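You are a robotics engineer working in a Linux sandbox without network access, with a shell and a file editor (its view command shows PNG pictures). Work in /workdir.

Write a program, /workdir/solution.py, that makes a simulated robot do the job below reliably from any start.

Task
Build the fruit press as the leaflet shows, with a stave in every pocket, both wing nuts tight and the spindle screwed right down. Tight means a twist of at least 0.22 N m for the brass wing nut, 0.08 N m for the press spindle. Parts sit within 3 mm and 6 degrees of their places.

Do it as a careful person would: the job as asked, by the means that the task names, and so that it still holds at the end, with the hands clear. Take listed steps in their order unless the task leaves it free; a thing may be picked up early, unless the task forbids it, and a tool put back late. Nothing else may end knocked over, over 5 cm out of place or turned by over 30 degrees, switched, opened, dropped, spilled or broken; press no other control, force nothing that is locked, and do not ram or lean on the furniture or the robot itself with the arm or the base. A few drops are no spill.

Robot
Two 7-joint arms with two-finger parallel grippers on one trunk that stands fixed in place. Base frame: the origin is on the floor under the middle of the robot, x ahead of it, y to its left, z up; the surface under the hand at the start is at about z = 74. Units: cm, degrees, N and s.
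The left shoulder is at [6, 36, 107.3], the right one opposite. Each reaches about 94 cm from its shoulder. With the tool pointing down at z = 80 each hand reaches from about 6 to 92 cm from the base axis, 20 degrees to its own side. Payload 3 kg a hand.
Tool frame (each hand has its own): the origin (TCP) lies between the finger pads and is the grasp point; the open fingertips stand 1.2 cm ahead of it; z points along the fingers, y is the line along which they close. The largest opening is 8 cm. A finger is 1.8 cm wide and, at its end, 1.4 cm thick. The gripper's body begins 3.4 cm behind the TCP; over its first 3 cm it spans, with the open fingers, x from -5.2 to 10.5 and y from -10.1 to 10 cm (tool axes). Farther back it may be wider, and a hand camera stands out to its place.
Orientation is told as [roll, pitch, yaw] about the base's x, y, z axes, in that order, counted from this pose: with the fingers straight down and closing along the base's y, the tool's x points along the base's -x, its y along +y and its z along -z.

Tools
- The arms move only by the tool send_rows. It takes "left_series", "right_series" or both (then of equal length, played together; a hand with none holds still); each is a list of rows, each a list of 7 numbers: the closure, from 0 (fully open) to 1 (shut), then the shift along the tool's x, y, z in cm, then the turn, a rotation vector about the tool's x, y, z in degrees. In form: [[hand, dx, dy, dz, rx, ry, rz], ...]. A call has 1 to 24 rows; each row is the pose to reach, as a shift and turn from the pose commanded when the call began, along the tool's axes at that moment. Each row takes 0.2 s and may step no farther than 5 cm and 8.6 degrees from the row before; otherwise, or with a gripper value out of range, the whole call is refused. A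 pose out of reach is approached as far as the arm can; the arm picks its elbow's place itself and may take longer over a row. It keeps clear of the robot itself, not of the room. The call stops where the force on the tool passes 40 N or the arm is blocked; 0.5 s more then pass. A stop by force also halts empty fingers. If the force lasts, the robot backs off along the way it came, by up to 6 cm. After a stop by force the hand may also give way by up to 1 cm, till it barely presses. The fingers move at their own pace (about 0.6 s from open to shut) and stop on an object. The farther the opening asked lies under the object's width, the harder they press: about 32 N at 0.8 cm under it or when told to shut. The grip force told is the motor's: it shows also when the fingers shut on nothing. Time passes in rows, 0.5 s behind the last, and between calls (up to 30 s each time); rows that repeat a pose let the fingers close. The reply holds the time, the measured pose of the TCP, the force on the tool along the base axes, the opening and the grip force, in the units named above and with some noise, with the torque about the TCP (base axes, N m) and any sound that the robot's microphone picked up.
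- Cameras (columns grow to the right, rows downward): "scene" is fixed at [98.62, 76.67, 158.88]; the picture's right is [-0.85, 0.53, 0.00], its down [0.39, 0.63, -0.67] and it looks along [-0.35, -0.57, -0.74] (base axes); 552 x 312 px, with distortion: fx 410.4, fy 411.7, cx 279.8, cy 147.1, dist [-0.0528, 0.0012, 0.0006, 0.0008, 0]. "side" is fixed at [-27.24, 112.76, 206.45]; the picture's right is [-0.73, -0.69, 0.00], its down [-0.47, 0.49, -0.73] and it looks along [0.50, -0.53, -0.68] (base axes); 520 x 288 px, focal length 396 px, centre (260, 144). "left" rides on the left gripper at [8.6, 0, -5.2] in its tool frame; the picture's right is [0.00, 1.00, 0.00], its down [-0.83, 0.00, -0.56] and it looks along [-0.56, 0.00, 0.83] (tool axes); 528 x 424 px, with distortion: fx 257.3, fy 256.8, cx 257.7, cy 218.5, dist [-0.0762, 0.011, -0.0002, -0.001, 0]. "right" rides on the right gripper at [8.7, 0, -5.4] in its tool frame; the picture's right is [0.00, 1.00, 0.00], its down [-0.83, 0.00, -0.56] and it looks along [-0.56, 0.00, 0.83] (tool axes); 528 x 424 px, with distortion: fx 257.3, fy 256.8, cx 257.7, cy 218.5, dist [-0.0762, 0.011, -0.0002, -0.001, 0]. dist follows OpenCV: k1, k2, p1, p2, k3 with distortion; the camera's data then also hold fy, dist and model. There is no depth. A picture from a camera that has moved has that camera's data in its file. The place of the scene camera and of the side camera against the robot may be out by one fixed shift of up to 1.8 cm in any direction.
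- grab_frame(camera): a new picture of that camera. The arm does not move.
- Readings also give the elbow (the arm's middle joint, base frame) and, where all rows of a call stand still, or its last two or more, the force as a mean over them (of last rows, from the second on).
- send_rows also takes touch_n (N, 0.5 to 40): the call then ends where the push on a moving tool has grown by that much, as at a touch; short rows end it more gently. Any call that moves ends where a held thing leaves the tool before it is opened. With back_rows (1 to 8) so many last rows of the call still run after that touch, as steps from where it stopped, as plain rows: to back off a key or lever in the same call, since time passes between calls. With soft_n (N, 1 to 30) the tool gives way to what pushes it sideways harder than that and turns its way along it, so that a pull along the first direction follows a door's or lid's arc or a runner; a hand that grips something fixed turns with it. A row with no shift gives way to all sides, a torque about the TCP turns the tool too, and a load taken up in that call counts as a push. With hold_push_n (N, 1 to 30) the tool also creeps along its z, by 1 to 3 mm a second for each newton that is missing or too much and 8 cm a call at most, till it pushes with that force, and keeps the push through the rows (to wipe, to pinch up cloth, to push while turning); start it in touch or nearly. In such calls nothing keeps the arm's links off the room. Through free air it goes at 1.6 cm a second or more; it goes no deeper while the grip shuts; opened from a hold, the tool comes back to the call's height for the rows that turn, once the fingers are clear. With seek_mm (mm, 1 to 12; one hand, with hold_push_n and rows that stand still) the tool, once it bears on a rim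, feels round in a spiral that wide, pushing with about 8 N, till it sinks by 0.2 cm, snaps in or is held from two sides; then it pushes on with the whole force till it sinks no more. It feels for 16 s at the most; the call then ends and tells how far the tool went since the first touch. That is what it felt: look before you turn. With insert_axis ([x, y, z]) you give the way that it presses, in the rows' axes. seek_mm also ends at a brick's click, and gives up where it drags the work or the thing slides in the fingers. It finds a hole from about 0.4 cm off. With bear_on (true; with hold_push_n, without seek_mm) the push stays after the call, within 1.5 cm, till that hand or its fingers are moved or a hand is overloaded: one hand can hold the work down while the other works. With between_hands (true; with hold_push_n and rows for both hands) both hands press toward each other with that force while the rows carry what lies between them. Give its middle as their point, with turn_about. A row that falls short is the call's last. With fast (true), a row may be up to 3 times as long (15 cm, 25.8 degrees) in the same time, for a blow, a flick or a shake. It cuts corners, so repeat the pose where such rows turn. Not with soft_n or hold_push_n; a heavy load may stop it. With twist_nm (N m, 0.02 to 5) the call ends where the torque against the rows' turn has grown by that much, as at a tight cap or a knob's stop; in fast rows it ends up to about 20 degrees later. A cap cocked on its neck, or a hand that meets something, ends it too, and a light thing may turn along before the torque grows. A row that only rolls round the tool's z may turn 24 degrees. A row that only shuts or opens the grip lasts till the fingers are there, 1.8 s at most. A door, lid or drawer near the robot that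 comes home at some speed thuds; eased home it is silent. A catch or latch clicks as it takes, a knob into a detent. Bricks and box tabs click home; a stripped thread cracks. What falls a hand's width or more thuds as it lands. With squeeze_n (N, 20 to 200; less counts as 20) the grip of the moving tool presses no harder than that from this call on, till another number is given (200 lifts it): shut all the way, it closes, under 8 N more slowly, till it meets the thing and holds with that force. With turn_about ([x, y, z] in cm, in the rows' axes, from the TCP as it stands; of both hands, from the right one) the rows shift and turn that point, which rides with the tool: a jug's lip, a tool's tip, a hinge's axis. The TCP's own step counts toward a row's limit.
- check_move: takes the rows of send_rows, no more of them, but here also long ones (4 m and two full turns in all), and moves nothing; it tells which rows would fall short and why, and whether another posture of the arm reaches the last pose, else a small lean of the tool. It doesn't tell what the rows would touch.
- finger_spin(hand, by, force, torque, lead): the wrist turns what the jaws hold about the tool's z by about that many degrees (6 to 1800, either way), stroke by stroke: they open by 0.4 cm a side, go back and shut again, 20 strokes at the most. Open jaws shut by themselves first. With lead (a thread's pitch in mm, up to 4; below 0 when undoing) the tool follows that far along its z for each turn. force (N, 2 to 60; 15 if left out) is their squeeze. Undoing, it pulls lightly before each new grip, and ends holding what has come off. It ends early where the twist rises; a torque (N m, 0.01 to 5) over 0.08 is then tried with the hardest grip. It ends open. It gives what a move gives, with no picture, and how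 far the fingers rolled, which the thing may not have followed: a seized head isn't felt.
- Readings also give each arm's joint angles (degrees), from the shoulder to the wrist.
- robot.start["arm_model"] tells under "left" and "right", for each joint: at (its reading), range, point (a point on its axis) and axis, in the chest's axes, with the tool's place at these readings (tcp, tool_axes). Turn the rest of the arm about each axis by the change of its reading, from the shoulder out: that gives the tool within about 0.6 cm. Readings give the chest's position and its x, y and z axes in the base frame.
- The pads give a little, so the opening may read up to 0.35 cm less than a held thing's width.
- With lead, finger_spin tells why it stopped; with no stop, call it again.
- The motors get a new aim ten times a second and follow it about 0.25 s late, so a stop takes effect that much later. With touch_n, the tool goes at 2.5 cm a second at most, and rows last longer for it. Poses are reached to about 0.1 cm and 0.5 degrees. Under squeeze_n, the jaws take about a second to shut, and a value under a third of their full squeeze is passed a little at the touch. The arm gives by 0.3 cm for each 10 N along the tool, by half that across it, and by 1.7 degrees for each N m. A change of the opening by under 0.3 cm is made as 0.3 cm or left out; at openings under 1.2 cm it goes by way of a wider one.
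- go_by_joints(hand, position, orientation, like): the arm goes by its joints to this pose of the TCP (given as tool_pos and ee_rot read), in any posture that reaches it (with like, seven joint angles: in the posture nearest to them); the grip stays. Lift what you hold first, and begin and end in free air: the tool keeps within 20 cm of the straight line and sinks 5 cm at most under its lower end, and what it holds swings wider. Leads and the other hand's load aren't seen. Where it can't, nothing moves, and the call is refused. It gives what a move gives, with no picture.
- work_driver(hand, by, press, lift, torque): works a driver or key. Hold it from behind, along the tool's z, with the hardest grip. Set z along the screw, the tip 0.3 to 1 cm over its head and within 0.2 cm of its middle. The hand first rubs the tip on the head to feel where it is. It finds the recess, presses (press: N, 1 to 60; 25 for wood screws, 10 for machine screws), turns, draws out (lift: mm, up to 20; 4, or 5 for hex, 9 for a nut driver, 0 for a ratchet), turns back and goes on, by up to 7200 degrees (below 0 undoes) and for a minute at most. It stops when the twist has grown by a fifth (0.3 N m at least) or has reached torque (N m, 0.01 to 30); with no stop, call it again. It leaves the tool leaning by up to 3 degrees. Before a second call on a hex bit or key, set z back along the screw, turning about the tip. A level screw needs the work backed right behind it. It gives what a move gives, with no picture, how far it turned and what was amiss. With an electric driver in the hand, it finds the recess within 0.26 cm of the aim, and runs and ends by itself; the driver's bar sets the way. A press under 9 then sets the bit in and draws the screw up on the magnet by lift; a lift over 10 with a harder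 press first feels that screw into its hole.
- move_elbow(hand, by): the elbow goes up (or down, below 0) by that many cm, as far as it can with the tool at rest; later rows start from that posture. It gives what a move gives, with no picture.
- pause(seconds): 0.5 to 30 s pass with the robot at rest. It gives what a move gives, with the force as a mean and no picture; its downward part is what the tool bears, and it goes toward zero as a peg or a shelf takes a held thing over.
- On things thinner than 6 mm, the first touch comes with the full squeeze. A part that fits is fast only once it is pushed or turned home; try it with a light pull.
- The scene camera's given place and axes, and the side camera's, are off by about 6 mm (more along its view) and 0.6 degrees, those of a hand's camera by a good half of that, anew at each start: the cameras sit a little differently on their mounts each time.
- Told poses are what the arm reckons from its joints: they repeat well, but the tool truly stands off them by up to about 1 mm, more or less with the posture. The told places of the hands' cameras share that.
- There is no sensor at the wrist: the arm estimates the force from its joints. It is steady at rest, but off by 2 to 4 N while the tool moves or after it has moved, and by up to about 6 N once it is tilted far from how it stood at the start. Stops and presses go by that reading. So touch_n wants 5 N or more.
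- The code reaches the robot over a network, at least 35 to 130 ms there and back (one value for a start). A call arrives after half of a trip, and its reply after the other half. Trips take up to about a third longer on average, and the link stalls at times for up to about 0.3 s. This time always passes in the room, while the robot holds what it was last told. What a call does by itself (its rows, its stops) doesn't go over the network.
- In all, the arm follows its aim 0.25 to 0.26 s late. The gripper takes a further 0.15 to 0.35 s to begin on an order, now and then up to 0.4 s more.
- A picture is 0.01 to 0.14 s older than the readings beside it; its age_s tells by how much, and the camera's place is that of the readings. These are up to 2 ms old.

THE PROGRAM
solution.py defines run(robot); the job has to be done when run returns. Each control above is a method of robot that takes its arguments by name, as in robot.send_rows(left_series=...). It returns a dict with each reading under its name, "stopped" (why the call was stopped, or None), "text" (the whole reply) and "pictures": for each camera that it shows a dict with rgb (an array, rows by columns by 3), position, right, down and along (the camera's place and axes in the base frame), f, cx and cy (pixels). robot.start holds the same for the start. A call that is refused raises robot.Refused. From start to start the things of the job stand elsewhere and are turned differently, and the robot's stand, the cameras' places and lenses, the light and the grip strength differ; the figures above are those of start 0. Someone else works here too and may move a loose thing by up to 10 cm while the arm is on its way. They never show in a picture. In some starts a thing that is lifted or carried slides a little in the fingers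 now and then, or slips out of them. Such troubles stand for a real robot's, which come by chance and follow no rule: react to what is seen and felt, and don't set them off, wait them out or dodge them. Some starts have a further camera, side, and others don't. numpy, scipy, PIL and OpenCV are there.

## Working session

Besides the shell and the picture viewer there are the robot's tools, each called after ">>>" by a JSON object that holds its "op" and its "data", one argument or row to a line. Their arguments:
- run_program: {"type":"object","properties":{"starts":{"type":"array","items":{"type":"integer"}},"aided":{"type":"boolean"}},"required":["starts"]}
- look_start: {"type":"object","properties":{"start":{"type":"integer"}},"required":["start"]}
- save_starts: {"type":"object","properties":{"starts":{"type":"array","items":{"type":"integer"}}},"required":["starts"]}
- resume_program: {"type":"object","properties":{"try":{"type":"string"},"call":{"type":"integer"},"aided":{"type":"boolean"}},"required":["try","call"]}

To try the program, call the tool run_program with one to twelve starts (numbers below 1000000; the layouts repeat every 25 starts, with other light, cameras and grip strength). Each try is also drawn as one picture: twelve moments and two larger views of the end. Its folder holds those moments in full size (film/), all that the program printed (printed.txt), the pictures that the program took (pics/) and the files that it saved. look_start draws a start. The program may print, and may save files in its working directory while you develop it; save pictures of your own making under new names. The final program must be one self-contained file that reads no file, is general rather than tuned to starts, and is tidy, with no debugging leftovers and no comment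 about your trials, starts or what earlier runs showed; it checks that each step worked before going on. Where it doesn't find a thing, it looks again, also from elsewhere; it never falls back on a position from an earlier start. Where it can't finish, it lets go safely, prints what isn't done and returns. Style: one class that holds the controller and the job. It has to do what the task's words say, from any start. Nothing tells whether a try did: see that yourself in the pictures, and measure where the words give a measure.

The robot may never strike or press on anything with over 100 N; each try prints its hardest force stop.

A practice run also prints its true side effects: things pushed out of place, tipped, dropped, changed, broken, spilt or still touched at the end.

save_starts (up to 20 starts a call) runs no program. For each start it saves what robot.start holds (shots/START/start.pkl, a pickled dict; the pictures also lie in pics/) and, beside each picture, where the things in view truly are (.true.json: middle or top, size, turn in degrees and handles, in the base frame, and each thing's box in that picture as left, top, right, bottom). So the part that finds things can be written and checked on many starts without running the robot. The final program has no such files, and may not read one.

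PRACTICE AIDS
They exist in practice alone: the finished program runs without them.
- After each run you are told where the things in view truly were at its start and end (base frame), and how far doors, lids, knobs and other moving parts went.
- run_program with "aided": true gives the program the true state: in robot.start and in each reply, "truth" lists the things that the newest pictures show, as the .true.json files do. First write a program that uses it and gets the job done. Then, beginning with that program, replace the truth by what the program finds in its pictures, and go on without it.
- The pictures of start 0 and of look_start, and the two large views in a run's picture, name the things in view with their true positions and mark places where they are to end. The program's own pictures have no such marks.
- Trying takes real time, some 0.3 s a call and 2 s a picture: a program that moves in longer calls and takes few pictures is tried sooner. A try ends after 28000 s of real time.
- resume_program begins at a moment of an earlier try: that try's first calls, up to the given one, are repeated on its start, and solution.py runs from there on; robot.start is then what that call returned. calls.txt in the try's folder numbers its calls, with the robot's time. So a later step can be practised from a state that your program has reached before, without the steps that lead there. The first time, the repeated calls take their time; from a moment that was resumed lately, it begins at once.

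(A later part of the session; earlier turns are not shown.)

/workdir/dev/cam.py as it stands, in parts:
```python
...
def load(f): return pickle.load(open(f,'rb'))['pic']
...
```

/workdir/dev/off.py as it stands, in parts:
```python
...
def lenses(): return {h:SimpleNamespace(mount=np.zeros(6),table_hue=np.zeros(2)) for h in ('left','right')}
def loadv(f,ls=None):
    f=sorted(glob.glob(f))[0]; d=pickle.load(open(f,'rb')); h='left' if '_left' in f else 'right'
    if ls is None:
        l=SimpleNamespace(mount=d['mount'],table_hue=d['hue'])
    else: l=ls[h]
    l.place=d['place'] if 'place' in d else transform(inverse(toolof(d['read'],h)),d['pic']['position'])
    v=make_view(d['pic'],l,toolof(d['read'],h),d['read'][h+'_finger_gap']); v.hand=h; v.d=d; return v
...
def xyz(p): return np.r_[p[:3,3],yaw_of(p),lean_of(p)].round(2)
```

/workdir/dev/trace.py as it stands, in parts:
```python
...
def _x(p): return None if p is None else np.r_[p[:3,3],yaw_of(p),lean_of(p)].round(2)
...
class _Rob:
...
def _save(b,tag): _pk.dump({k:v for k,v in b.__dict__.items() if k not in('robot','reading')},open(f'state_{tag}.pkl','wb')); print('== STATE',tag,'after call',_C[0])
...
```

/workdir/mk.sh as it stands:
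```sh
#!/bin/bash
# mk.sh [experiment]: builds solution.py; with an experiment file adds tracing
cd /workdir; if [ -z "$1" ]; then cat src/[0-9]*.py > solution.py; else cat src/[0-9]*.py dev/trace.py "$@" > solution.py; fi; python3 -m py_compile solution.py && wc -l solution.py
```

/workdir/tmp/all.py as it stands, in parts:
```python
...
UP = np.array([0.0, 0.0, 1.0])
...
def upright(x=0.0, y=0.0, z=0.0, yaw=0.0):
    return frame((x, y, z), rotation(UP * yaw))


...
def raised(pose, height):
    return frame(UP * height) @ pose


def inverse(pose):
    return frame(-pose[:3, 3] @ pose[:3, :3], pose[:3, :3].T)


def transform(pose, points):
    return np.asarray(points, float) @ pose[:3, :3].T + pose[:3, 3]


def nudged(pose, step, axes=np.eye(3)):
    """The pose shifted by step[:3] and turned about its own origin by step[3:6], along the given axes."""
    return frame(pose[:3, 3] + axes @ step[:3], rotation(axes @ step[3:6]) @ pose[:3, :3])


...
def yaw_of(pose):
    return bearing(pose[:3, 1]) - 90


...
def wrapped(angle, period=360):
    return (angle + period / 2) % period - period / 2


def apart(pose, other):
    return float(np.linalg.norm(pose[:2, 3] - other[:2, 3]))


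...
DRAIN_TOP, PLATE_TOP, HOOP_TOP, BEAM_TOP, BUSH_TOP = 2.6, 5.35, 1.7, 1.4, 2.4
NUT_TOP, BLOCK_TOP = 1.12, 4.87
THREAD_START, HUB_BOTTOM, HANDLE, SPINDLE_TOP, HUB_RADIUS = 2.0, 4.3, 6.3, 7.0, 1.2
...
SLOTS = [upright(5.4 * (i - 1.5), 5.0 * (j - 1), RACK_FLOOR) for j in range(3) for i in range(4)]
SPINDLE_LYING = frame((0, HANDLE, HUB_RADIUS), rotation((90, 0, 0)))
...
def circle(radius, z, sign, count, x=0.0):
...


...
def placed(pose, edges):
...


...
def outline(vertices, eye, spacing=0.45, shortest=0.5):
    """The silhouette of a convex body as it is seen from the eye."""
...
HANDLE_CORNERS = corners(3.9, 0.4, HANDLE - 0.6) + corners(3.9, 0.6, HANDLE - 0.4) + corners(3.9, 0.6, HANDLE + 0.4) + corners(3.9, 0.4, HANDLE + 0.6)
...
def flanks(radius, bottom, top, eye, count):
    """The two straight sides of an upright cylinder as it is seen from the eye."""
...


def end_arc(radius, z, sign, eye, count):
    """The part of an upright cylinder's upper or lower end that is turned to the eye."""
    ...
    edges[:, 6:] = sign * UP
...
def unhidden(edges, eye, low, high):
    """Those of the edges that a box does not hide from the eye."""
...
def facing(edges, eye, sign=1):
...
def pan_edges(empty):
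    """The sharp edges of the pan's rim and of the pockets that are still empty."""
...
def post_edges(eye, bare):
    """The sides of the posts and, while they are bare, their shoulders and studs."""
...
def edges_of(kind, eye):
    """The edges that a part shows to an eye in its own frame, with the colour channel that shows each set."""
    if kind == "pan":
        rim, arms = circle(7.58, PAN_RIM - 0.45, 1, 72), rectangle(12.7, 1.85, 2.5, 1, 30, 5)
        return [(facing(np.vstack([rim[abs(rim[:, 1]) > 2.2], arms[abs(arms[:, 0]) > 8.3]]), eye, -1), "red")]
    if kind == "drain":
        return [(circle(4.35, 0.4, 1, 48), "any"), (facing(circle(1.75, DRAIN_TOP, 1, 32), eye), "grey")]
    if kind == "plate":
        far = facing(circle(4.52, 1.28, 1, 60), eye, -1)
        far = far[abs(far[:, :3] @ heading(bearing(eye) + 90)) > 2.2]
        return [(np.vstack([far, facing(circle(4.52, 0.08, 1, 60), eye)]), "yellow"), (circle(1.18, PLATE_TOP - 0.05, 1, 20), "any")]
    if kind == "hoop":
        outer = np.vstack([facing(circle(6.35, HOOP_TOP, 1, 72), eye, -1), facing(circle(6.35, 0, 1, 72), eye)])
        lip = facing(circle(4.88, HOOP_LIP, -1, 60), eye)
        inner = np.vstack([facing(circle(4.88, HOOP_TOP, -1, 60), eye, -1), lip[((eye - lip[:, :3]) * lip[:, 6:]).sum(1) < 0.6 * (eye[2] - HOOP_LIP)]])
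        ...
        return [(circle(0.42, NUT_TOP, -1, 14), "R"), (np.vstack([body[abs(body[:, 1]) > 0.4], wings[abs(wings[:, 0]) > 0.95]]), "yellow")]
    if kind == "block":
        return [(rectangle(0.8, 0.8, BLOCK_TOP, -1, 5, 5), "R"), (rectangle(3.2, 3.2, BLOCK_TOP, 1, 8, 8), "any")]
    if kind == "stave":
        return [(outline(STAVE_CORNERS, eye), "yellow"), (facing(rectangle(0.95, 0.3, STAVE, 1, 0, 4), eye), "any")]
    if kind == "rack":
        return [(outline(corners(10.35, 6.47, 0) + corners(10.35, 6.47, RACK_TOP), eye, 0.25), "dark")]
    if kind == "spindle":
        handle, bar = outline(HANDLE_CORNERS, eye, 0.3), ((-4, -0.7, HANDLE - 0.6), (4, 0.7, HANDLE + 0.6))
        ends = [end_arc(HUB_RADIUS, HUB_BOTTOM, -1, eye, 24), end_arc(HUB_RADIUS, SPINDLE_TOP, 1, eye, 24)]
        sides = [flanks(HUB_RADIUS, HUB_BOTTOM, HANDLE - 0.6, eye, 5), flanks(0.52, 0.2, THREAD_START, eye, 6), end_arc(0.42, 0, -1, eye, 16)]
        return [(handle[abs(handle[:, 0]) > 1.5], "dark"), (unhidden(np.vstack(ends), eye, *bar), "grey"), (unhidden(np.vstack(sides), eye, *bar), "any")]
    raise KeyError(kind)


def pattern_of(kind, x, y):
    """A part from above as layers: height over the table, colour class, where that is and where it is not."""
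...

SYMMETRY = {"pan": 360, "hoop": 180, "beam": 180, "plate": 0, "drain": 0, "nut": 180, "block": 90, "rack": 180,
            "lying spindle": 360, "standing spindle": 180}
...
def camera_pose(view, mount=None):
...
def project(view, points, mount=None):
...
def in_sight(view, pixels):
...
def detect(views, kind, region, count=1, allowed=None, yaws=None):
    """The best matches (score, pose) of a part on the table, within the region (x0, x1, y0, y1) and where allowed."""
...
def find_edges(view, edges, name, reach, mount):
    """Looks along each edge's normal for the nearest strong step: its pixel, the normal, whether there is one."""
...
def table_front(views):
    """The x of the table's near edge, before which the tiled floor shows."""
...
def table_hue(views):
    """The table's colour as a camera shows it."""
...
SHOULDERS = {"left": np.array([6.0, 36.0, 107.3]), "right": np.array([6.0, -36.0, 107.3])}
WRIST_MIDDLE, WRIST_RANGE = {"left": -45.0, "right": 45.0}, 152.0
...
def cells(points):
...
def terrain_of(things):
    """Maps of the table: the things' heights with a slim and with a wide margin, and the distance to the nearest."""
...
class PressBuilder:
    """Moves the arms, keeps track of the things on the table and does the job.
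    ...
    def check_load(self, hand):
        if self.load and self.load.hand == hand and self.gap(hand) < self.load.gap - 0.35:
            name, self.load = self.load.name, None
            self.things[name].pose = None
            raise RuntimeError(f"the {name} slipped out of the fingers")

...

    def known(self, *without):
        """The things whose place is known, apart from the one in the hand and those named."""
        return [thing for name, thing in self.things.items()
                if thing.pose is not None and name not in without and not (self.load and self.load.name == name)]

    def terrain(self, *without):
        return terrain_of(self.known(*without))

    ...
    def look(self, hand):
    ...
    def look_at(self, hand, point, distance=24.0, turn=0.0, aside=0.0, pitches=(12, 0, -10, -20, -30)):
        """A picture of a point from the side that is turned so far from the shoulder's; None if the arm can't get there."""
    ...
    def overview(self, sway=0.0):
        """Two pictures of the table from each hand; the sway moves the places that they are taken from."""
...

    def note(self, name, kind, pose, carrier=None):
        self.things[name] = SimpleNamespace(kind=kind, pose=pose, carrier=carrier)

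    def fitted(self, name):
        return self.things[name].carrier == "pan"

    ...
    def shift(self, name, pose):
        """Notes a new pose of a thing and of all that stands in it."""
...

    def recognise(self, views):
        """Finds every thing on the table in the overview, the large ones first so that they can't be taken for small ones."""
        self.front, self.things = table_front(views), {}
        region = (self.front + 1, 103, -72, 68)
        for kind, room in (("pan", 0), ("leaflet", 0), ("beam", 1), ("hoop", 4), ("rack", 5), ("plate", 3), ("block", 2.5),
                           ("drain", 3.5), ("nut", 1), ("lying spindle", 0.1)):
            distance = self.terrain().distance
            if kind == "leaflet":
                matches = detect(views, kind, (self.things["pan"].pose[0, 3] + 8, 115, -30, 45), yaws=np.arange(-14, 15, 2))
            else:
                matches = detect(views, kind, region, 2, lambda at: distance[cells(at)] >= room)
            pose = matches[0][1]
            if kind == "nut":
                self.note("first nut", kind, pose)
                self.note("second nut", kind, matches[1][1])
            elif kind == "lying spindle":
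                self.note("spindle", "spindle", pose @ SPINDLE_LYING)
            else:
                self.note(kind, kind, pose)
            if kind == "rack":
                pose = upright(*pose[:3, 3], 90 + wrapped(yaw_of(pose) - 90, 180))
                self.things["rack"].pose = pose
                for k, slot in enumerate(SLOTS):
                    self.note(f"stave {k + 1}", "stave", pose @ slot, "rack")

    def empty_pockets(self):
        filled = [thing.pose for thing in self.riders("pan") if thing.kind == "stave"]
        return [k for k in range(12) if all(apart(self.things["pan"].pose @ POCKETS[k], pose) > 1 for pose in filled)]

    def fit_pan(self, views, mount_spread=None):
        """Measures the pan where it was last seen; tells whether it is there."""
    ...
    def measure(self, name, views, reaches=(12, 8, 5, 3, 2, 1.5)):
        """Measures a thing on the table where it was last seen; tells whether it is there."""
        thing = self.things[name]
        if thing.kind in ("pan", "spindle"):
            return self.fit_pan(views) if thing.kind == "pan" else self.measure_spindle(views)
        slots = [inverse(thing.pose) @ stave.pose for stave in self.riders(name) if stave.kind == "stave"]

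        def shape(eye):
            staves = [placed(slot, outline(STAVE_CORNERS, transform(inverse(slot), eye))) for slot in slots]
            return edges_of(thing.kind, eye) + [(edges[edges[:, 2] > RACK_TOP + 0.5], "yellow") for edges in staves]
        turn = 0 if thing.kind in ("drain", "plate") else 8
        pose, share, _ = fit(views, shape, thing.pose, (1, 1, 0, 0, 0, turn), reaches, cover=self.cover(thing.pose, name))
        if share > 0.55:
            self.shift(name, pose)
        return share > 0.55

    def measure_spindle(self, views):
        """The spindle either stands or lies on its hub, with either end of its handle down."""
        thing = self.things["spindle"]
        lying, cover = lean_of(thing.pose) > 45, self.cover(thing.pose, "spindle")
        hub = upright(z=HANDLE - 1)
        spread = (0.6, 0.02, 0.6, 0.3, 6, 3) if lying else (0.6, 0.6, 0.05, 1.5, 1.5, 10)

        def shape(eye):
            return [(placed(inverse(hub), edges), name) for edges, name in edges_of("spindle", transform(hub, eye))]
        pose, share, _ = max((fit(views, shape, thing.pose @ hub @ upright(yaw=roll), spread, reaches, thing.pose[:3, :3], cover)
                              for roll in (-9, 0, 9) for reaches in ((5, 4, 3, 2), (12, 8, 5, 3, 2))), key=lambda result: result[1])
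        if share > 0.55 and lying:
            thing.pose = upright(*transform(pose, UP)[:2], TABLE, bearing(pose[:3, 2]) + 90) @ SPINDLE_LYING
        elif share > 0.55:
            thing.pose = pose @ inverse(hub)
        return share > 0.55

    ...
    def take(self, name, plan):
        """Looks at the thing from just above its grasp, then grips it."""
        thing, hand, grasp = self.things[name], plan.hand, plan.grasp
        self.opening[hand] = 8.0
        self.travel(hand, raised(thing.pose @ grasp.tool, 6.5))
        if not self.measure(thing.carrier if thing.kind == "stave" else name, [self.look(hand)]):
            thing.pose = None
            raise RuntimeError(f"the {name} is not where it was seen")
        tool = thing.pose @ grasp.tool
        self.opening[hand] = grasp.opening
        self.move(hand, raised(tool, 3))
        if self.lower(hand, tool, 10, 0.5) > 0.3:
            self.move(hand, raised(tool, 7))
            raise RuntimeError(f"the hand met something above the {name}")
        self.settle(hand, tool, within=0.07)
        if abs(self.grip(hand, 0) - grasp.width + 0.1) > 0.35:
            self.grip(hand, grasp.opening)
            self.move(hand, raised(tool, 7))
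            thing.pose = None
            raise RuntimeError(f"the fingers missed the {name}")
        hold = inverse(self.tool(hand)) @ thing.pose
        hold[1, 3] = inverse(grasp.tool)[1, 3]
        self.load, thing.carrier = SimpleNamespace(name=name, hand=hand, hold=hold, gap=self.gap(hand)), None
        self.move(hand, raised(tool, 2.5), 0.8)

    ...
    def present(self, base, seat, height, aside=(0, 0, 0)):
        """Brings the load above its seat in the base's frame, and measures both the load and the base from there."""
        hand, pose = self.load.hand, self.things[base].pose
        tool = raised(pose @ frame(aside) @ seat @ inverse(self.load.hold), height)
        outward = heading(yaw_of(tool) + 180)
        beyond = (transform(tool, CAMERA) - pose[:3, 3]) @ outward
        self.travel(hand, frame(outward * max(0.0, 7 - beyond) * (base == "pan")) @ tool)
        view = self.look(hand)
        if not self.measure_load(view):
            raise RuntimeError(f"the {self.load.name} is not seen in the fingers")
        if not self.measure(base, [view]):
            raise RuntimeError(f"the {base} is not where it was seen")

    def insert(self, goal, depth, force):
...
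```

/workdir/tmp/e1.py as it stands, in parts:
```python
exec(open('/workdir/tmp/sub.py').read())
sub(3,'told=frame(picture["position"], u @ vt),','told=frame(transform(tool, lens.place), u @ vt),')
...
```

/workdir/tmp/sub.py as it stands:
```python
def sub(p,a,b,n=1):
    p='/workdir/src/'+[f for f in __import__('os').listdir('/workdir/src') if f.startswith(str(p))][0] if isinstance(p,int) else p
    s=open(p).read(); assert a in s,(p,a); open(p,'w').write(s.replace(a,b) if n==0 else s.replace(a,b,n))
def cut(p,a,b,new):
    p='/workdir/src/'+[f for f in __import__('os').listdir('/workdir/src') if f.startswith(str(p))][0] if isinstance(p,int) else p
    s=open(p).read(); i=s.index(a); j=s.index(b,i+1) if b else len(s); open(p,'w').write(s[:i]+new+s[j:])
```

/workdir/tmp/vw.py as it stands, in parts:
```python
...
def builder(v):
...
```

View /workdir/tmp/a.png

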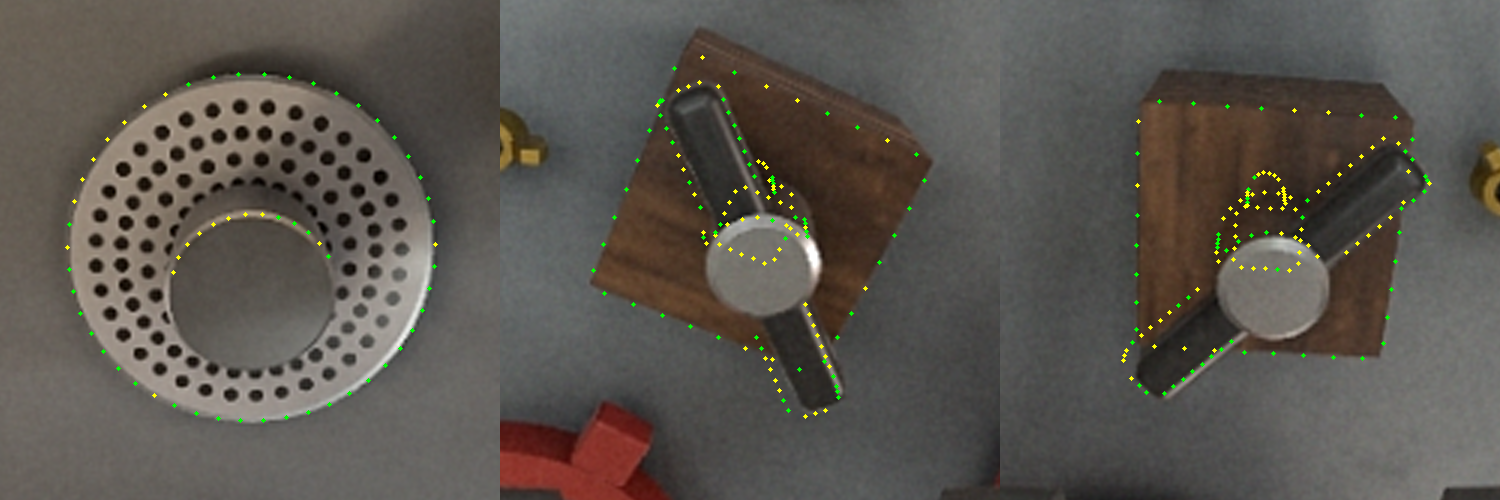

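```bash
cd /workdir && cat > tmp/b2.py <<'EOF'
exec(open('/workdir/tmp/vw.py').read())
from scipy.optimize import least_squares
def test(run,ks,last):
    vs=[loadv(f'runs/{run}/v{k:03d}*') for k in ks]; L=loadv(f'runs/{run}/v{last:03d}*'); lens=L.lens
    for v in vs: v.lens=lens
    b=builder(vs[-1]); b.fit_pan(vs,(.5,.5,.7,.5,.5,.5)); pan=b.things['pan'].pose; print(xyz(pan),lens.mount,lens.place)
    F=[]
    for v in vs:
        eye=transform(inverse(pan),camera_pose(v)[:3,3])
        for E,ch in [(pan_edges(range(12)),'R'),(post_edges(eye,True),'any')]:
            W=placed(pan,E); ok=in_sight(v,project(v,W[:,:3]))
            if ok.any():
                q,n,g=find_edges(v,W[ok],ch,1.5,None); F.append((v,E[ok][g,:3],q[g],n[g],v.focal.copy()))
    def res(x,free):
        p=nudged(pan,np.r_[x[6:8],x[9]*free[0],0,0,x[8]]); out=[]
        for v,P,q,n,f in F:
            v.focal=f*(1+x[10]*free[1]); out.append(((project(v,transform(p,P),x[:6])-q)*n).sum(1)); v.focal=f
        return np.concatenate(out)
    for free in ((0,0),(1,0),(0,1),(1,1)):
        r=least_squares(res,np.r_[lens.mount,0,0,0,0,0],args=(free,),loss='cauchy',f_scale=.4); print(free,r.x.round(3),'%.1f'%r.cost,len(r.fun))
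test('030_start0',range(6,12),18)
test('030_start0',range(12,18),23)
EOF
python3 tmp/b2.py; ls runs/030_start0/ | tr '\n' ' '
```

```text
[ 58.14   8.06  74.   -18.32   0.  ] [ 0.048 -0.181  0.08  -0.089 -0.042 -0.027] [ 8.71  -0.01  -5.495]
(0, 0) [ 0.048 -0.181  0.08  -0.089 -0.042 -0.028 -0.     0.     0.001  0.     0.   ] 35.3 1988
(1, 0) [ 0.049 -0.193  0.11  -0.086 -0.045 -0.019  0.003  0.002 -0.008 -0.033  0.   ] 35.0 1988
(0, 1) [ 0.048 -0.179  0.057 -0.085 -0.04  -0.029 -0.    -0.     0.004  0.     0.001] 35.3 1988
(1, 1) [ 0.049 -0.191  0.089 -0.083 -0.043 -0.02   0.003  0.002 -0.005 -0.033  0.001] 34.9 1988
[ 58.05   8.05  74.   -18.4    0.  ] [-0.06  -0.354 -1.047 -0.312 -0.089  0.284] [ 8.579 -0.045 -5.115]
(0, 0) [-0.061 -0.353 -1.047 -0.31  -0.088  0.284  0.    -0.    -0.001  0.     0.   ] 27.6 1879
(1, 0) [-0.055 -0.379 -0.982 -0.306 -0.099  0.303  0.006 -0.003 -0.015 -0.071  0.   ] 26.1 1879
(0, 1) [-0.067 -0.354 -1.075 -0.312 -0.074  0.281 -0.    -0.     0.003  1.183  0.001] 27.4 1879
(1, 1) [-0.061 -0.38  -1.012 -0.308 -0.085  0.3    0.006 -0.003 -0.011 -0.071  0.001] 25.9 1879
calls.txt film film.png pics printed.txt solution.py state_cal.pkl state_stood.pkl v001_right.pkl v002_right.pkl v003_left.pkl v004_left.pkl v005_left.pkl v006_right.pkl v007_right.pkl v008_right.pkl v009_right.pkl v010_right.pkl v011_right.pkl v012_left.pkl v013_left.pkl v014_left.pkl v015_left.pkl v016_left.pkl v017_left.pkl v018_right.pkl v019_right.pkl v020_right.pkl v021_right.pkl v022_right.pkl v023_left.pkl 
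```

```bash
cd /workdir && cat > tmp/e2.py <<'EOF'
exec(open('/workdir/tmp/sub.py').read())
sub(2,'facing(circle(1.75, DRAIN_TOP, 1, 32), eye), "grey")','facing(circle(1.78, DRAIN_TOP - 0.1, 1, 32), eye), "any")')
cut(2,'''        handle, bar = outline(HANDLE_CORNERS''','''    raise KeyError(kind)''','''        handle, bar = outline(HANDLE_CORNERS, eye, 0.3), ((-4, -0.7, HANDLE - 0.6), (4, 0.7, HANDLE + 0.6))
        handle = handle[abs(handle[:, 0]) > 1.5]
        if eye[2] - SPINDLE_TOP > 0.9 * np.linalg.norm(eye[:2]):
            return [(handle, "any"), (circle(1.18, SPINDLE_TOP - 0.08, 1, 30), "grey")]
        ends = [end_arc(HUB_RADIUS, HUB_BOTTOM, -1, eye, 24), end_arc(HUB_RADIUS, SPINDLE_TOP, 1, eye, 24)]
        sides = [flanks(HUB_RADIUS, HUB_BOTTOM, HANDLE - 0.6, eye, 5), flanks(0.52, 0.2, THREAD_START, eye, 6), end_arc(0.42, 0, -1, eye, 16)]
        return [(handle, "dark"), (unhidden(np.vstack(ends), eye, *bar), "grey"), (unhidden(np.vstack(sides), eye, *bar), "any")]
''')
sub(2,'''SYMMETRY = {''','''ROOM = {"beam": 1, "hoop": 4, "rack": 5, "plate": 3, "block": 2.5, "drain": 3.5, "nut": 0.7, "lying spindle": 0.1}
SYMMETRY = {''')
cut(6,'    def known(','    def terrain(','''    def known(self, *without):
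        """The things on the table and in the press, apart from those named."""
        return [thing for name, thing in self.things.items() if name not in without and not (self.load and self.load.name == name)]

''')
cut(6,'    def note(','    def fitted(','''    def close_views(self, point, distance=24.0, count=2):
        """Pictures of a point from different sides, taken by the nearer hand if it is free."""
        views = []
        for hand in sorted(SHOULDERS, key=lambda hand: np.linalg.norm(point - SHOULDERS[hand]) + 30 * bool(self.load and self.load.hand == hand)):
            for turn in np.sign(WRIST_MIDDLE[hand]) * np.array([-15, 60, 20]):
                views += filter(None, [self.look_at(hand, point, distance, turn)])
                if len(views) == count:
                    return views
        return views

    def note(self, name, kind, pose, carrier=None):
        self.things[name] = SimpleNamespace(name=name, kind=kind, pose=pose, carrier=carrier, lost=False)

    def lose(self, name, trouble):
        self.things[name].lost = True
        raise RuntimeError(trouble)

''')
cut(6,'    def recognise(','    def empty_pockets(','''    def candidates(self, name, kind, views, around=None):
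        """Where the pictures seem to show a thing, near a point or anywhere on the table, the likeliest first."""
        region = (self.front - 1, 103, -72, 68)
        if around is not None:
            region = (max(region[0], around[0] - 14), around[0] + 14, around[1] - 14, around[1] + 14)
        others = [thing for thing in self.known(name) if thing.carrier != name and not thing.lost]
        distance, matches = terrain_of(others).distance, []
        for pattern in ("lying spindle", "standing spindle") if kind == "spindle" else (kind,):
            for score, pose in detect(views, pattern, region, 3, lambda at: distance[cells(at)] >= ROOM.get(pattern, 0)):
                if pattern == "lying spindle":
                    pose = pose @ SPINDLE_LYING
                elif pattern == "standing spindle" and apart(pose, self.things["block"].pose) < 1.5:
                    pose = raised(pose, BLOCK_TOP - HUB_BOTTOM)
                matches.append((score, pose))
        return [pose for score, pose in sorted(matches, key=lambda match: -match[0])[:4]]

    def survey(self):
        """Finds every thing: the large ones in an overview, so that they can't be taken for small ones, then those from near by."""
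        views = self.overview()
        self.front, self.things = table_front(views), {}
        for kind in ("pan", "leaflet", "beam", "hoop", "rack", "plate", "block", "drain"):
            if kind == "leaflet":
                pose = detect(views, kind, (self.things["pan"].pose[0, 3] + 8, 115, -30, 45), yaws=np.arange(-14, 15, 2))[0][1]
            else:
                pose = self.candidates(kind, kind, views)[0]
            self.note(kind, kind, pose)
            for k, slot in enumerate(SLOTS if kind == "rack" else ()):
                self.note(f"stave {k + 1}", "stave", pose @ slot, "rack")
        block = self.things["block"].pose
        views = self.close_views(transform(block, UP * 2), 28)
        self.measure("block", views)
        for name in ("first nut", "second nut", "spindle"):
            self.note(name, name.split()[-1], block)
            self.find(name, views)

    def find(self, name, views=None):
        """Looks for a thing round the place where it was last seen, then all over the table."""
        thing = self.things[name]
        last = thing.pose
        for attempt in range(4):
            around = None if attempt % 2 else last[:3, 3]
            if around is None:
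                views = self.overview(2.0 * attempt)
            elif attempt or not views:
                views = self.close_views(around, 30 + 2 * attempt)
            for pose in self.candidates(name, thing.kind, views, around):
                if thing.kind == "rack":
                    pose = pose @ upright(yaw=180 * (abs(wrapped(yaw_of(pose) - yaw_of(last))) > 90))
                self.shift(name, pose)
                if self.measure(name, views if around is not None else self.close_views(transform(pose, UP * 2))):
                    thing.lost = False
                    return
            self.shift(name, last)
        self.lose(name, f"the {name} is nowhere to be seen")

''')
sub(5,'''            self.things[name].pose = None
            raise RuntimeError(f"the {name} slipped out of the fingers")''','''            self.lose(name, f"the {name} slipped out of the fingers")''')
sub(7,'''        if not self.measure(thing.carrier if thing.kind == "stave" else name, [self.look(hand)]):
            thing.pose = None
            raise RuntimeError(f"the {name} is not where it was seen")
''','''        self.confirm(thing.carrier if thing.kind == "stave" else name, self.look(hand))
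''')
sub(7,'''            thing.pose = None
            raise RuntimeError(f"the fingers missed the {name}")''','''            self.lose(name, f"the fingers missed the {name}")''')
sub(7,'''        if not self.measure(base, [view]):
            raise RuntimeError(f"the {base} is not where it was seen")
''','''        self.confirm(base, view)
''')
sub(6,'    def measure_spindle(','''    def confirm(self, name, view):
        if not self.measure(name, [view]):
            self.lose(name, f"the {name} is not where it was seen")

    def measure_spindle(''')
sub(6,'share > 0.55','share > 0.45',0)
EOF
python3 tmp/e2.py
cat > dev/x3.py <<'EOF'
def run(robot):
    b=PressBuilder(_Rob(robot))
    try: b.survey()
    except RuntimeError as e: print('ERR',e)
    for n,t in b.things.items():
        if t.kind!='stave': print('thing',n,_x(t.pose))
    _save(b,'survey'); _pk.dump(b.robot.truth,open('truth.pkl','wb'))
    print('\n'*12)
EOF
./mk.sh dev/x3.py
cat > tmp/b3.py <<'EOF'
# offline: big-thing recognition on the saved overviews
exec(open('dev/off.py').read())
for i in map(int,sys.argv[1:]):
    ls=lenses(); vs=[loadv(f,ls) for f in sorted(glob.glob(f'runs/00[67]_start{i}/v*.pkl'))]
    for h in ls: ls[h].table_hue=table_hue([v for v in vs if v.hand==h])
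    b=PressBuilder.__new__(PressBuilder); b.load=None; b.overview=lambda:vs
    b.close_views=lambda *a:1/0
    t=time.time()
    try: b.survey()
    except ZeroDivisionError: pass
    T={x['name']:x['centre'] for v in vs for x in (v.d.get('truth') or [])}
    print(i,'%.0fs'%(time.time()-t),{n:xyz(t.pose)[[0,1,3]].tolist() for n,t in b.things.items() if n in('drain','leaflet','plate')},T.get('drain plate'),T.get('pressure plate'))
EOF
python3 tmp/b3.py 17 13
```

```text
1332 solution.py
17 3s {'leaflet': [93.0, -3.25, 0.0], 'plate': [80.75, 46.25, 0.0], 'drain': [83.25, 32.5, 0.0]} None None
13 4s {'leaflet': [94.25, 9.0, 2.0], 'plate': [93.75, 38.25, 0.0], 'drain': [86.25, -6.25, 0.0]} None None
```

>>> {"op": "run_program", "data": {
  "starts": [1,2,3,4,5,6,7,8,9,10,11,12],
  "aided": true
}}

```text
start 1: the program ran to its end; ended at 36 s after 21 calls; force stops 0; side effects: none; picture: runs/031_start1/film.png
truly, at the start (base frame, cm): press pan middle [76.0, 16.2, 81.7], turned 172.0 degrees; drain plate middle [82.6, 38.7, 75.3], turned 58.0 degrees; beech stave middle [56.8, 51.6, 79.0], turned -84.0 degrees; beech stave middle [57.3, 46.2, 79.0], turned -84.0 degrees; beech stave middle [57.9, 40.8, 79.0], turned -84.0 degrees; beech stave middle [58.5, 35.5, 79.0], turned -84.0 degrees; beech stave middle [61.8, 52.1, 79.0], turned -84.0 degrees; beech stave middle [62.3, 46.7, 79.0], turned -84.0 degrees; beech stave middle [62.9, 41.3, 79.0], turned -84.0 degrees; beech stave middle [63.4, 36.0, 79.0], turned -84.0 degrees; beech stave middle [66.7, 52.6, 79.0], turned -84.0 degrees; beech stave middle [67.3, 47.2, 79.0], turned -84.0 degrees; beech stave middle [67.9, 41.9, 79.0], turned -84.0 degrees; beech stave middle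 [68.4, 36.5, 79.0], turned -84.0 degrees; red hoop middle [86.7, -17.6, 74.8], turned 12.0 degrees; pressure plate middle [77.6, 61.4, 76.7], turned -75.0 degrees
truly, at the end (base frame, cm): press pan middle [76.0, 16.2, 81.7], turned 172.0 degrees; drain plate middle [82.6, 38.7, 75.3], turned 58.0 degrees; beech stave middle [56.8, 51.6, 79.0], turned -84.0 degrees; beech stave middle [57.3, 46.2, 79.0], turned -84.0 degrees; beech stave middle [57.9, 40.8, 79.0], turned -84.0 degrees; beech stave middle [58.5, 35.5, 79.0], turned -84.0 degrees; beech stave middle [61.8, 52.1, 79.0], turned -84.0 degrees; beech stave middle [62.3, 46.7, 79.0], turned -84.0 degrees; beech stave middle [62.9, 41.3, 79.0], turned -84.0 degrees; beech stave middle [63.4, 36.0, 79.0], turned -84.0 degrees; beech stave middle [66.7, 52.6, 79.0], turned -84.0 degrees; beech stave middle [67.3, 47.2, 79.0], turned -84.0 degrees; beech stave middle [67.9, 41.9, 79.0], turned -84.0 degrees; beech stave middle [68.4, 36.5, 79.0], turned -84.0 degrees; red hoop middle [86.7, -17.6, 74.8], turned 12.0 degrees; pressure plate middle [77.6, 61.4, 76.7], turned -75.0 degrees
     v6 fit share 0.42 moved [ 0.33 -0.06  0.  ] [  0.     0.   -14.37] 
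     v6 fit share 0.63 moved [ 0.25 -0.1   0.  ] [ 0.    0.   -1.11] 
     v6 fit share 0.73 moved [ 0.11 -0.17  0.  ] [0.   0.   7.95] 
     v6 fit share 0.75 moved [ 0.01 -0.26 -0.02] [ 7.11  8.6  -0.19] 
     v6 fit share 0.76 moved [-0.14 -0.15 -0.03] [ 3.43  3.64 -3.19] 
     v6 fit share 0.77 moved [-0.14 -0.14 -0.02] [4.85 5.62 2.22] 
     v6 fit share 0.76 moved [-0.14 -0.15 -0.03] [-1.29 -2.5  -2.72] 
     v6 fit share 0.76 moved [-0.15 -0.15 -0.01] [ 0.15 -0.48  2.54] 
     v6 fit share 0.74 moved [-0.14 -0.15 -0.03] [-3.32 -5.37 -0.34] 
thing pan [75.  14.5 74.  -8.   0. ]
thing leaflet [100.75   6.    74.     2.     0.  ]
thing beam [  76.25  -36.5    74.   -188.      0.  ]
thing hoop [  86.25  -18.     74.   -255.      0.  ]
thing rack [  62.     43.75   74.   -264.      0.  ]
thing plate [77.   61.25 74.    0.    0.  ]
thing block [65. -7. 74.  0.  0.]
thing drain [82.25 38.5  74.    0.    0.  ]
thing first nut [  65.25  -14.85   74.   -203.61    0.  ]
thing second nut [  57.61  -15.67   74.   -247.05    0.  ]
thing spindle [  59.18   -4.76   75.2  -215.31   90.  ]
== STATE survey after call 21

start 2: the program ran to its end; ended at 67 s after 41 calls; force stops 0; side effects: none; picture: runs/031_start2/film.png
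truly, at the start (base frame, cm): press pan middle [73.9, 14.1, 81.7], turned 104.0 degrees; drain plate middle [74.4, 41.5, 75.3], turned -178.0 degrees; beech stave middle [51.7, 51.4, 79.0], turned -90.0 degrees; beech stave middle [51.7, 46.0, 79.0], turned -90.0 degrees; beech stave middle [51.7, 40.6, 79.0], turned -90.0 degrees; beech stave middle [51.7, 35.2, 79.0], turned -90.0 degrees; beech stave middle [56.7, 51.4, 79.0], turned -90.0 degrees; beech stave middle [56.7, 46.0, 79.0], turned -90.0 degrees; beech stave middle [56.7, 40.6, 79.0], turned -90.0 degrees; beech stave middle [56.7, 35.2, 79.0], turned -90.0 degrees; beech stave middle [61.7, 51.4, 79.0], turned -90.0 degrees; beech stave middle [61.7, 46.0, 79.0], turned -90.0 degrees; beech stave middle [61.7, 40.6, 79.0], turned -90.0 degrees; beech stave middle [61.7, 35.2, 79.0], turned -90.0 degrees; red hoop middle [80.0, -16.4, 74.8], turned 141.0 degrees; pressure plate middle [86.9, 50.2, 76.7], turned 20.0 degrees
truly, at the end (base frame, cm): press pan middle [73.9, 14.1, 81.7], turned 104.0 degrees; drain plate middle [74.4, 41.5, 75.3], turned -178.0 degrees; beech stave middle [51.7, 51.4, 79.0], turned -90.0 degrees; beech stave middle [51.7, 46.0, 79.0], turned -90.0 degrees; beech stave middle [51.7, 40.6, 79.0], turned -90.0 degrees; beech stave middle [51.7, 35.2, 79.0], turned -90.0 degrees; beech stave middle [56.7, 51.4, 79.0], turned -90.0 degrees; beech stave middle [56.7, 46.0, 79.0], turned -90.0 degrees; beech stave middle [56.7, 40.6, 79.0], turned -90.0 degrees; beech stave middle [56.7, 35.2, 79.0], turned -90.0 degrees; beech stave middle [61.7, 51.4, 79.0], turned -90.0 degrees; beech stave middle [61.7, 46.0, 79.0], turned -90.0 degrees; beech stave middle [61.7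, 40.6, 79.0], turned -90.0 degrees; beech stave middle [61.7, 35.2, 79.0], turned -90.0 degrees; red hoop middle [80.0, -16.4, 74.8], turned 141.0 degrees; pressure plate middle [86.9, 50.2, 76.7], turned 20.0 degrees
     v6 fit share 0.61 moved [ 0.25 -0.25  0.  ] [ 0.    0.   -8.43] 
     v6 fit share 0.70 moved [0.23 0.06 0.  ] [0.   0.   5.38] 
     v6 fit share 0.15 moved [ 0.61 -0.11  0.  ] [0.   0.   3.35] 
     v6 fit share 0.17 moved [-0.22  0.21  0.  ] [ 0.    0.   11.27] 
     v6 fit share 0.20 moved [-0.23  0.53  0.  ] [  0.     0.   -27.39] 
     v12 fit share 0.73 moved [ 0.35 -0.14  0.  ] [ 0.    0.   -2.78] 
     v12 fit share 0.66 moved [-0.06 -0.19 -0.02] [ 6.39  3.83 -0.62] 
     v12 fit share 0.63 moved [-0.06 -0.19 -0.02] [ 6.36  3.75 -0.72] 
     v12 fit share 0.66 moved [-0.06 -0.19 -0.03] [-1.04 -0.39 -0.58] 
     v12 fit share 0.64 moved [-0.07 -0.2  -0.02] [-1.07 -0.47 -0.7 ] 
     v12 fit share 0.66 moved [-0.07 -0.19 -0.03] [-8.44 -4.57 -0.56] 
     v12 fit share 0.62 moved [-0.07 -0.19 -0.03] [-8.48 -4.67 -0.67] 
thing pan [ 72.25  14.    74.   -76.     0.  ]
thing leaflet [96.   10.25 74.    4.    0.  ]
thing beam [  78.75  -41.     74.   -212.      0.  ]
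thing hoop [ 80.25 -16.25  74.    52.5    0.  ]
thing rack [57. 43. 74. 88.  0.]
thing plate [86.75 49.75 74.    0.    0.  ]
thing block [ 57.75 -14.25  74.    -8.43   0.  ]
thing drain [74.5  41.25 74.    0.    0.  ]
thing first nut [ 66.98 -15.94  74.    87.88   0.  ]
thing second nut [ 55.35 -30.89  74.     4.72   0.  ]
thing spindle [  52.7   -10.3    75.2  -240.58   90.  ]
== STATE survey after call 41

start 3: the program ran to its end; ended at 35 s after 21 calls; force stops 0; side effects: none; picture: runs/031_start3/film.png
truly, at the start (base frame, cm): press pan middle [60.8, -0.5, 81.7], turned 81.0 degrees; drain plate middle [79.1, 25.3, 75.3], turned -111.0 degrees; beech stave middle [49.7, 34.8, 79.0], turned -83.0 degrees; beech stave middle [50.4, 29.4, 79.0], turned -83.0 degrees; beech stave middle [51.0, 24.1, 79.0], turned -83.0 degrees; beech stave middle [51.7, 18.7, 79.0], turned -83.0 degrees; beech stave middle [54.7, 35.4, 79.0], turned -83.0 degrees; beech stave middle [55.3, 30.1, 79.0], turned -83.0 degrees; beech stave middle [56.0, 24.7, 79.0], turned -83.0 degrees; beech stave middle [56.7, 19.3, 79.0], turned -83.0 degrees; beech stave middle [59.7, 36.0, 79.0], turned -83.0 degrees; beech stave middle [60.3, 30.7, 79.0], turned -83.0 degrees; beech stave middle [61.0, 25.3, 79.0], turned -83.0 degrees; beech stave middle [61.6, 19.9, 79.0], turned -83.0 degrees; red hoop middle [78.4, -31.2, 74.8], turned 85.0 degrees; pressure plate middle [76.4, 42.7, 76.7], turned 64.0 degrees
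truly, at the end (base frame, cm): press pan middle [60.8, -0.5, 81.7], turned 81.0 degrees; drain plate middle [79.1, 25.3, 75.3], turned -111.0 degrees; beech stave middle [49.7, 34.8, 79.0], turned -83.0 degrees; beech stave middle [50.4, 29.4, 79.0], turned -83.0 degrees; beech stave middle [51.0, 24.1, 79.0], turned -83.0 degrees; beech stave middle [51.7, 18.7, 79.0], turned -83.0 degrees; beech stave middle [54.7, 35.4, 79.0], turned -83.0 degrees; beech stave middle [55.3, 30.1, 79.0], turned -83.0 degrees; beech stave middle [56.0, 24.7, 79.0], turned -83.0 degrees; beech stave middle [56.7, 19.3, 79.0], turned -83.0 degrees; beech stave middle [59.7, 36.0, 79.0], turned -83.0 degrees; beech stave middle [60.3, 30.7, 79.0], turned -83.0 degrees; beech stave middle [61.0, 25.3, 79.0], turned -83.0 degrees; beech stave middle [61.6, 19.9, 79.0], turned -83.0 degrees; red hoop middle [78.4, -31.2, 74.8], turned 85.0 degrees; pressure plate middle [76.4, 42.7, 76.7], turned 64.0 degrees
     v6 fit share 0.89 moved [-0.09 -0.21  0.  ] [ 0.    0.   -0.34] 
     v6 fit share 0.82 moved [ 0.24 -0.05  0.  ] [ 0.    0.   -3.03] 
     v6 fit share 0.66 moved [ 0.15 -0.33  0.  ] [0.  0.  0.4] 
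     v6 fit share 0.80 moved [-0.08  0.04 -0.01] [-0.62 -6.39 -4.46] 
     v6 fit share 0.81 moved [-0.05  0.03 -0.01] [-0.54 -5.98 -4.55] 
     v6 fit share 0.80 moved [-0.09  0.03 -0.01] [-0.66  1.91 -4.39] 
     v6 fit share 0.81 moved [-0.07  0.03 -0.01] [-0.48  2.34 -4.52] 
     v6 fit share 0.81 moved [-0.09  0.03 -0.01] [-0.49 10.63 -4.48] 
     v6 fit share 0.79 moved [-0.08  0.03 -0.01] [-0.45 10.73 -4.52] 
thing pan [ 59.   -0.5  74.  -96.    0. ]
thing leaflet [87.25  0.75 74.    2.    0.  ]
thing beam [  78.    -54.25   74.   -220.      0.  ]
thing hoop [  78.25  -31.     74.   -187.5     0.  ]
thing rack [  55.25   27.25   74.   -264.      0.  ]
thing plate [75.75 42.5  74.    0.    0.  ]
thing block [ 52.91 -26.96  74.    -0.34   0.  ]
thing drain [78.5 25.5 74.   0.   0. ]
thing first nut [ 57.49 -33.55  74.     4.47   0.  ]
thing second nut [  50.15  -41.08   74.   -254.6     0.  ]
thing spindle [ 48.87 -26.68  75.2   -4.57  90.  ]
== STATE survey after call 21

start 4: the program ran to its end; ended at 35 s after 21 calls; force stops 0; side effects: none; picture: runs/031_start4/film.png
truly, at the start (base frame, cm): press pan middle [71.3, 1.3, 81.7], turned -97.0 degrees; drain plate middle [75.0, 23.9, 75.3], turned -19.0 degrees; beech stave middle [53.3, 41.1, 79.0], turned -88.0 degrees; beech stave middle [53.5, 35.8, 79.0], turned -88.0 degrees; beech stave middle [53.7, 30.4, 79.0], turned -88.0 degrees; beech stave middle [53.9, 25.0, 79.0], turned -88.0 degrees; beech stave middle [58.3, 41.3, 79.0], turned -88.0 degrees; beech stave middle [58.5, 35.9, 79.0], turned -88.0 degrees; beech stave middle [58.7, 30.5, 79.0], turned -88.0 degrees; beech stave middle [58.9, 25.1, 79.0], turned -88.0 degrees; beech stave middle [63.3, 41.5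, 79.0], turned -88.0 degrees; beech stave middle [63.5, 36.1, 79.0], turned -88.0 degrees; beech stave middle [63.7, 30.7, 79.0], turned -88.0 degrees; beech stave middle [63.9, 25.3, 79.0], turned -88.0 degrees; red hoop middle [73.1, -25.3, 74.8], turned 90.0 degrees; pressure plate middle [79.0, 44.4, 76.7], turned 33.0 degrees
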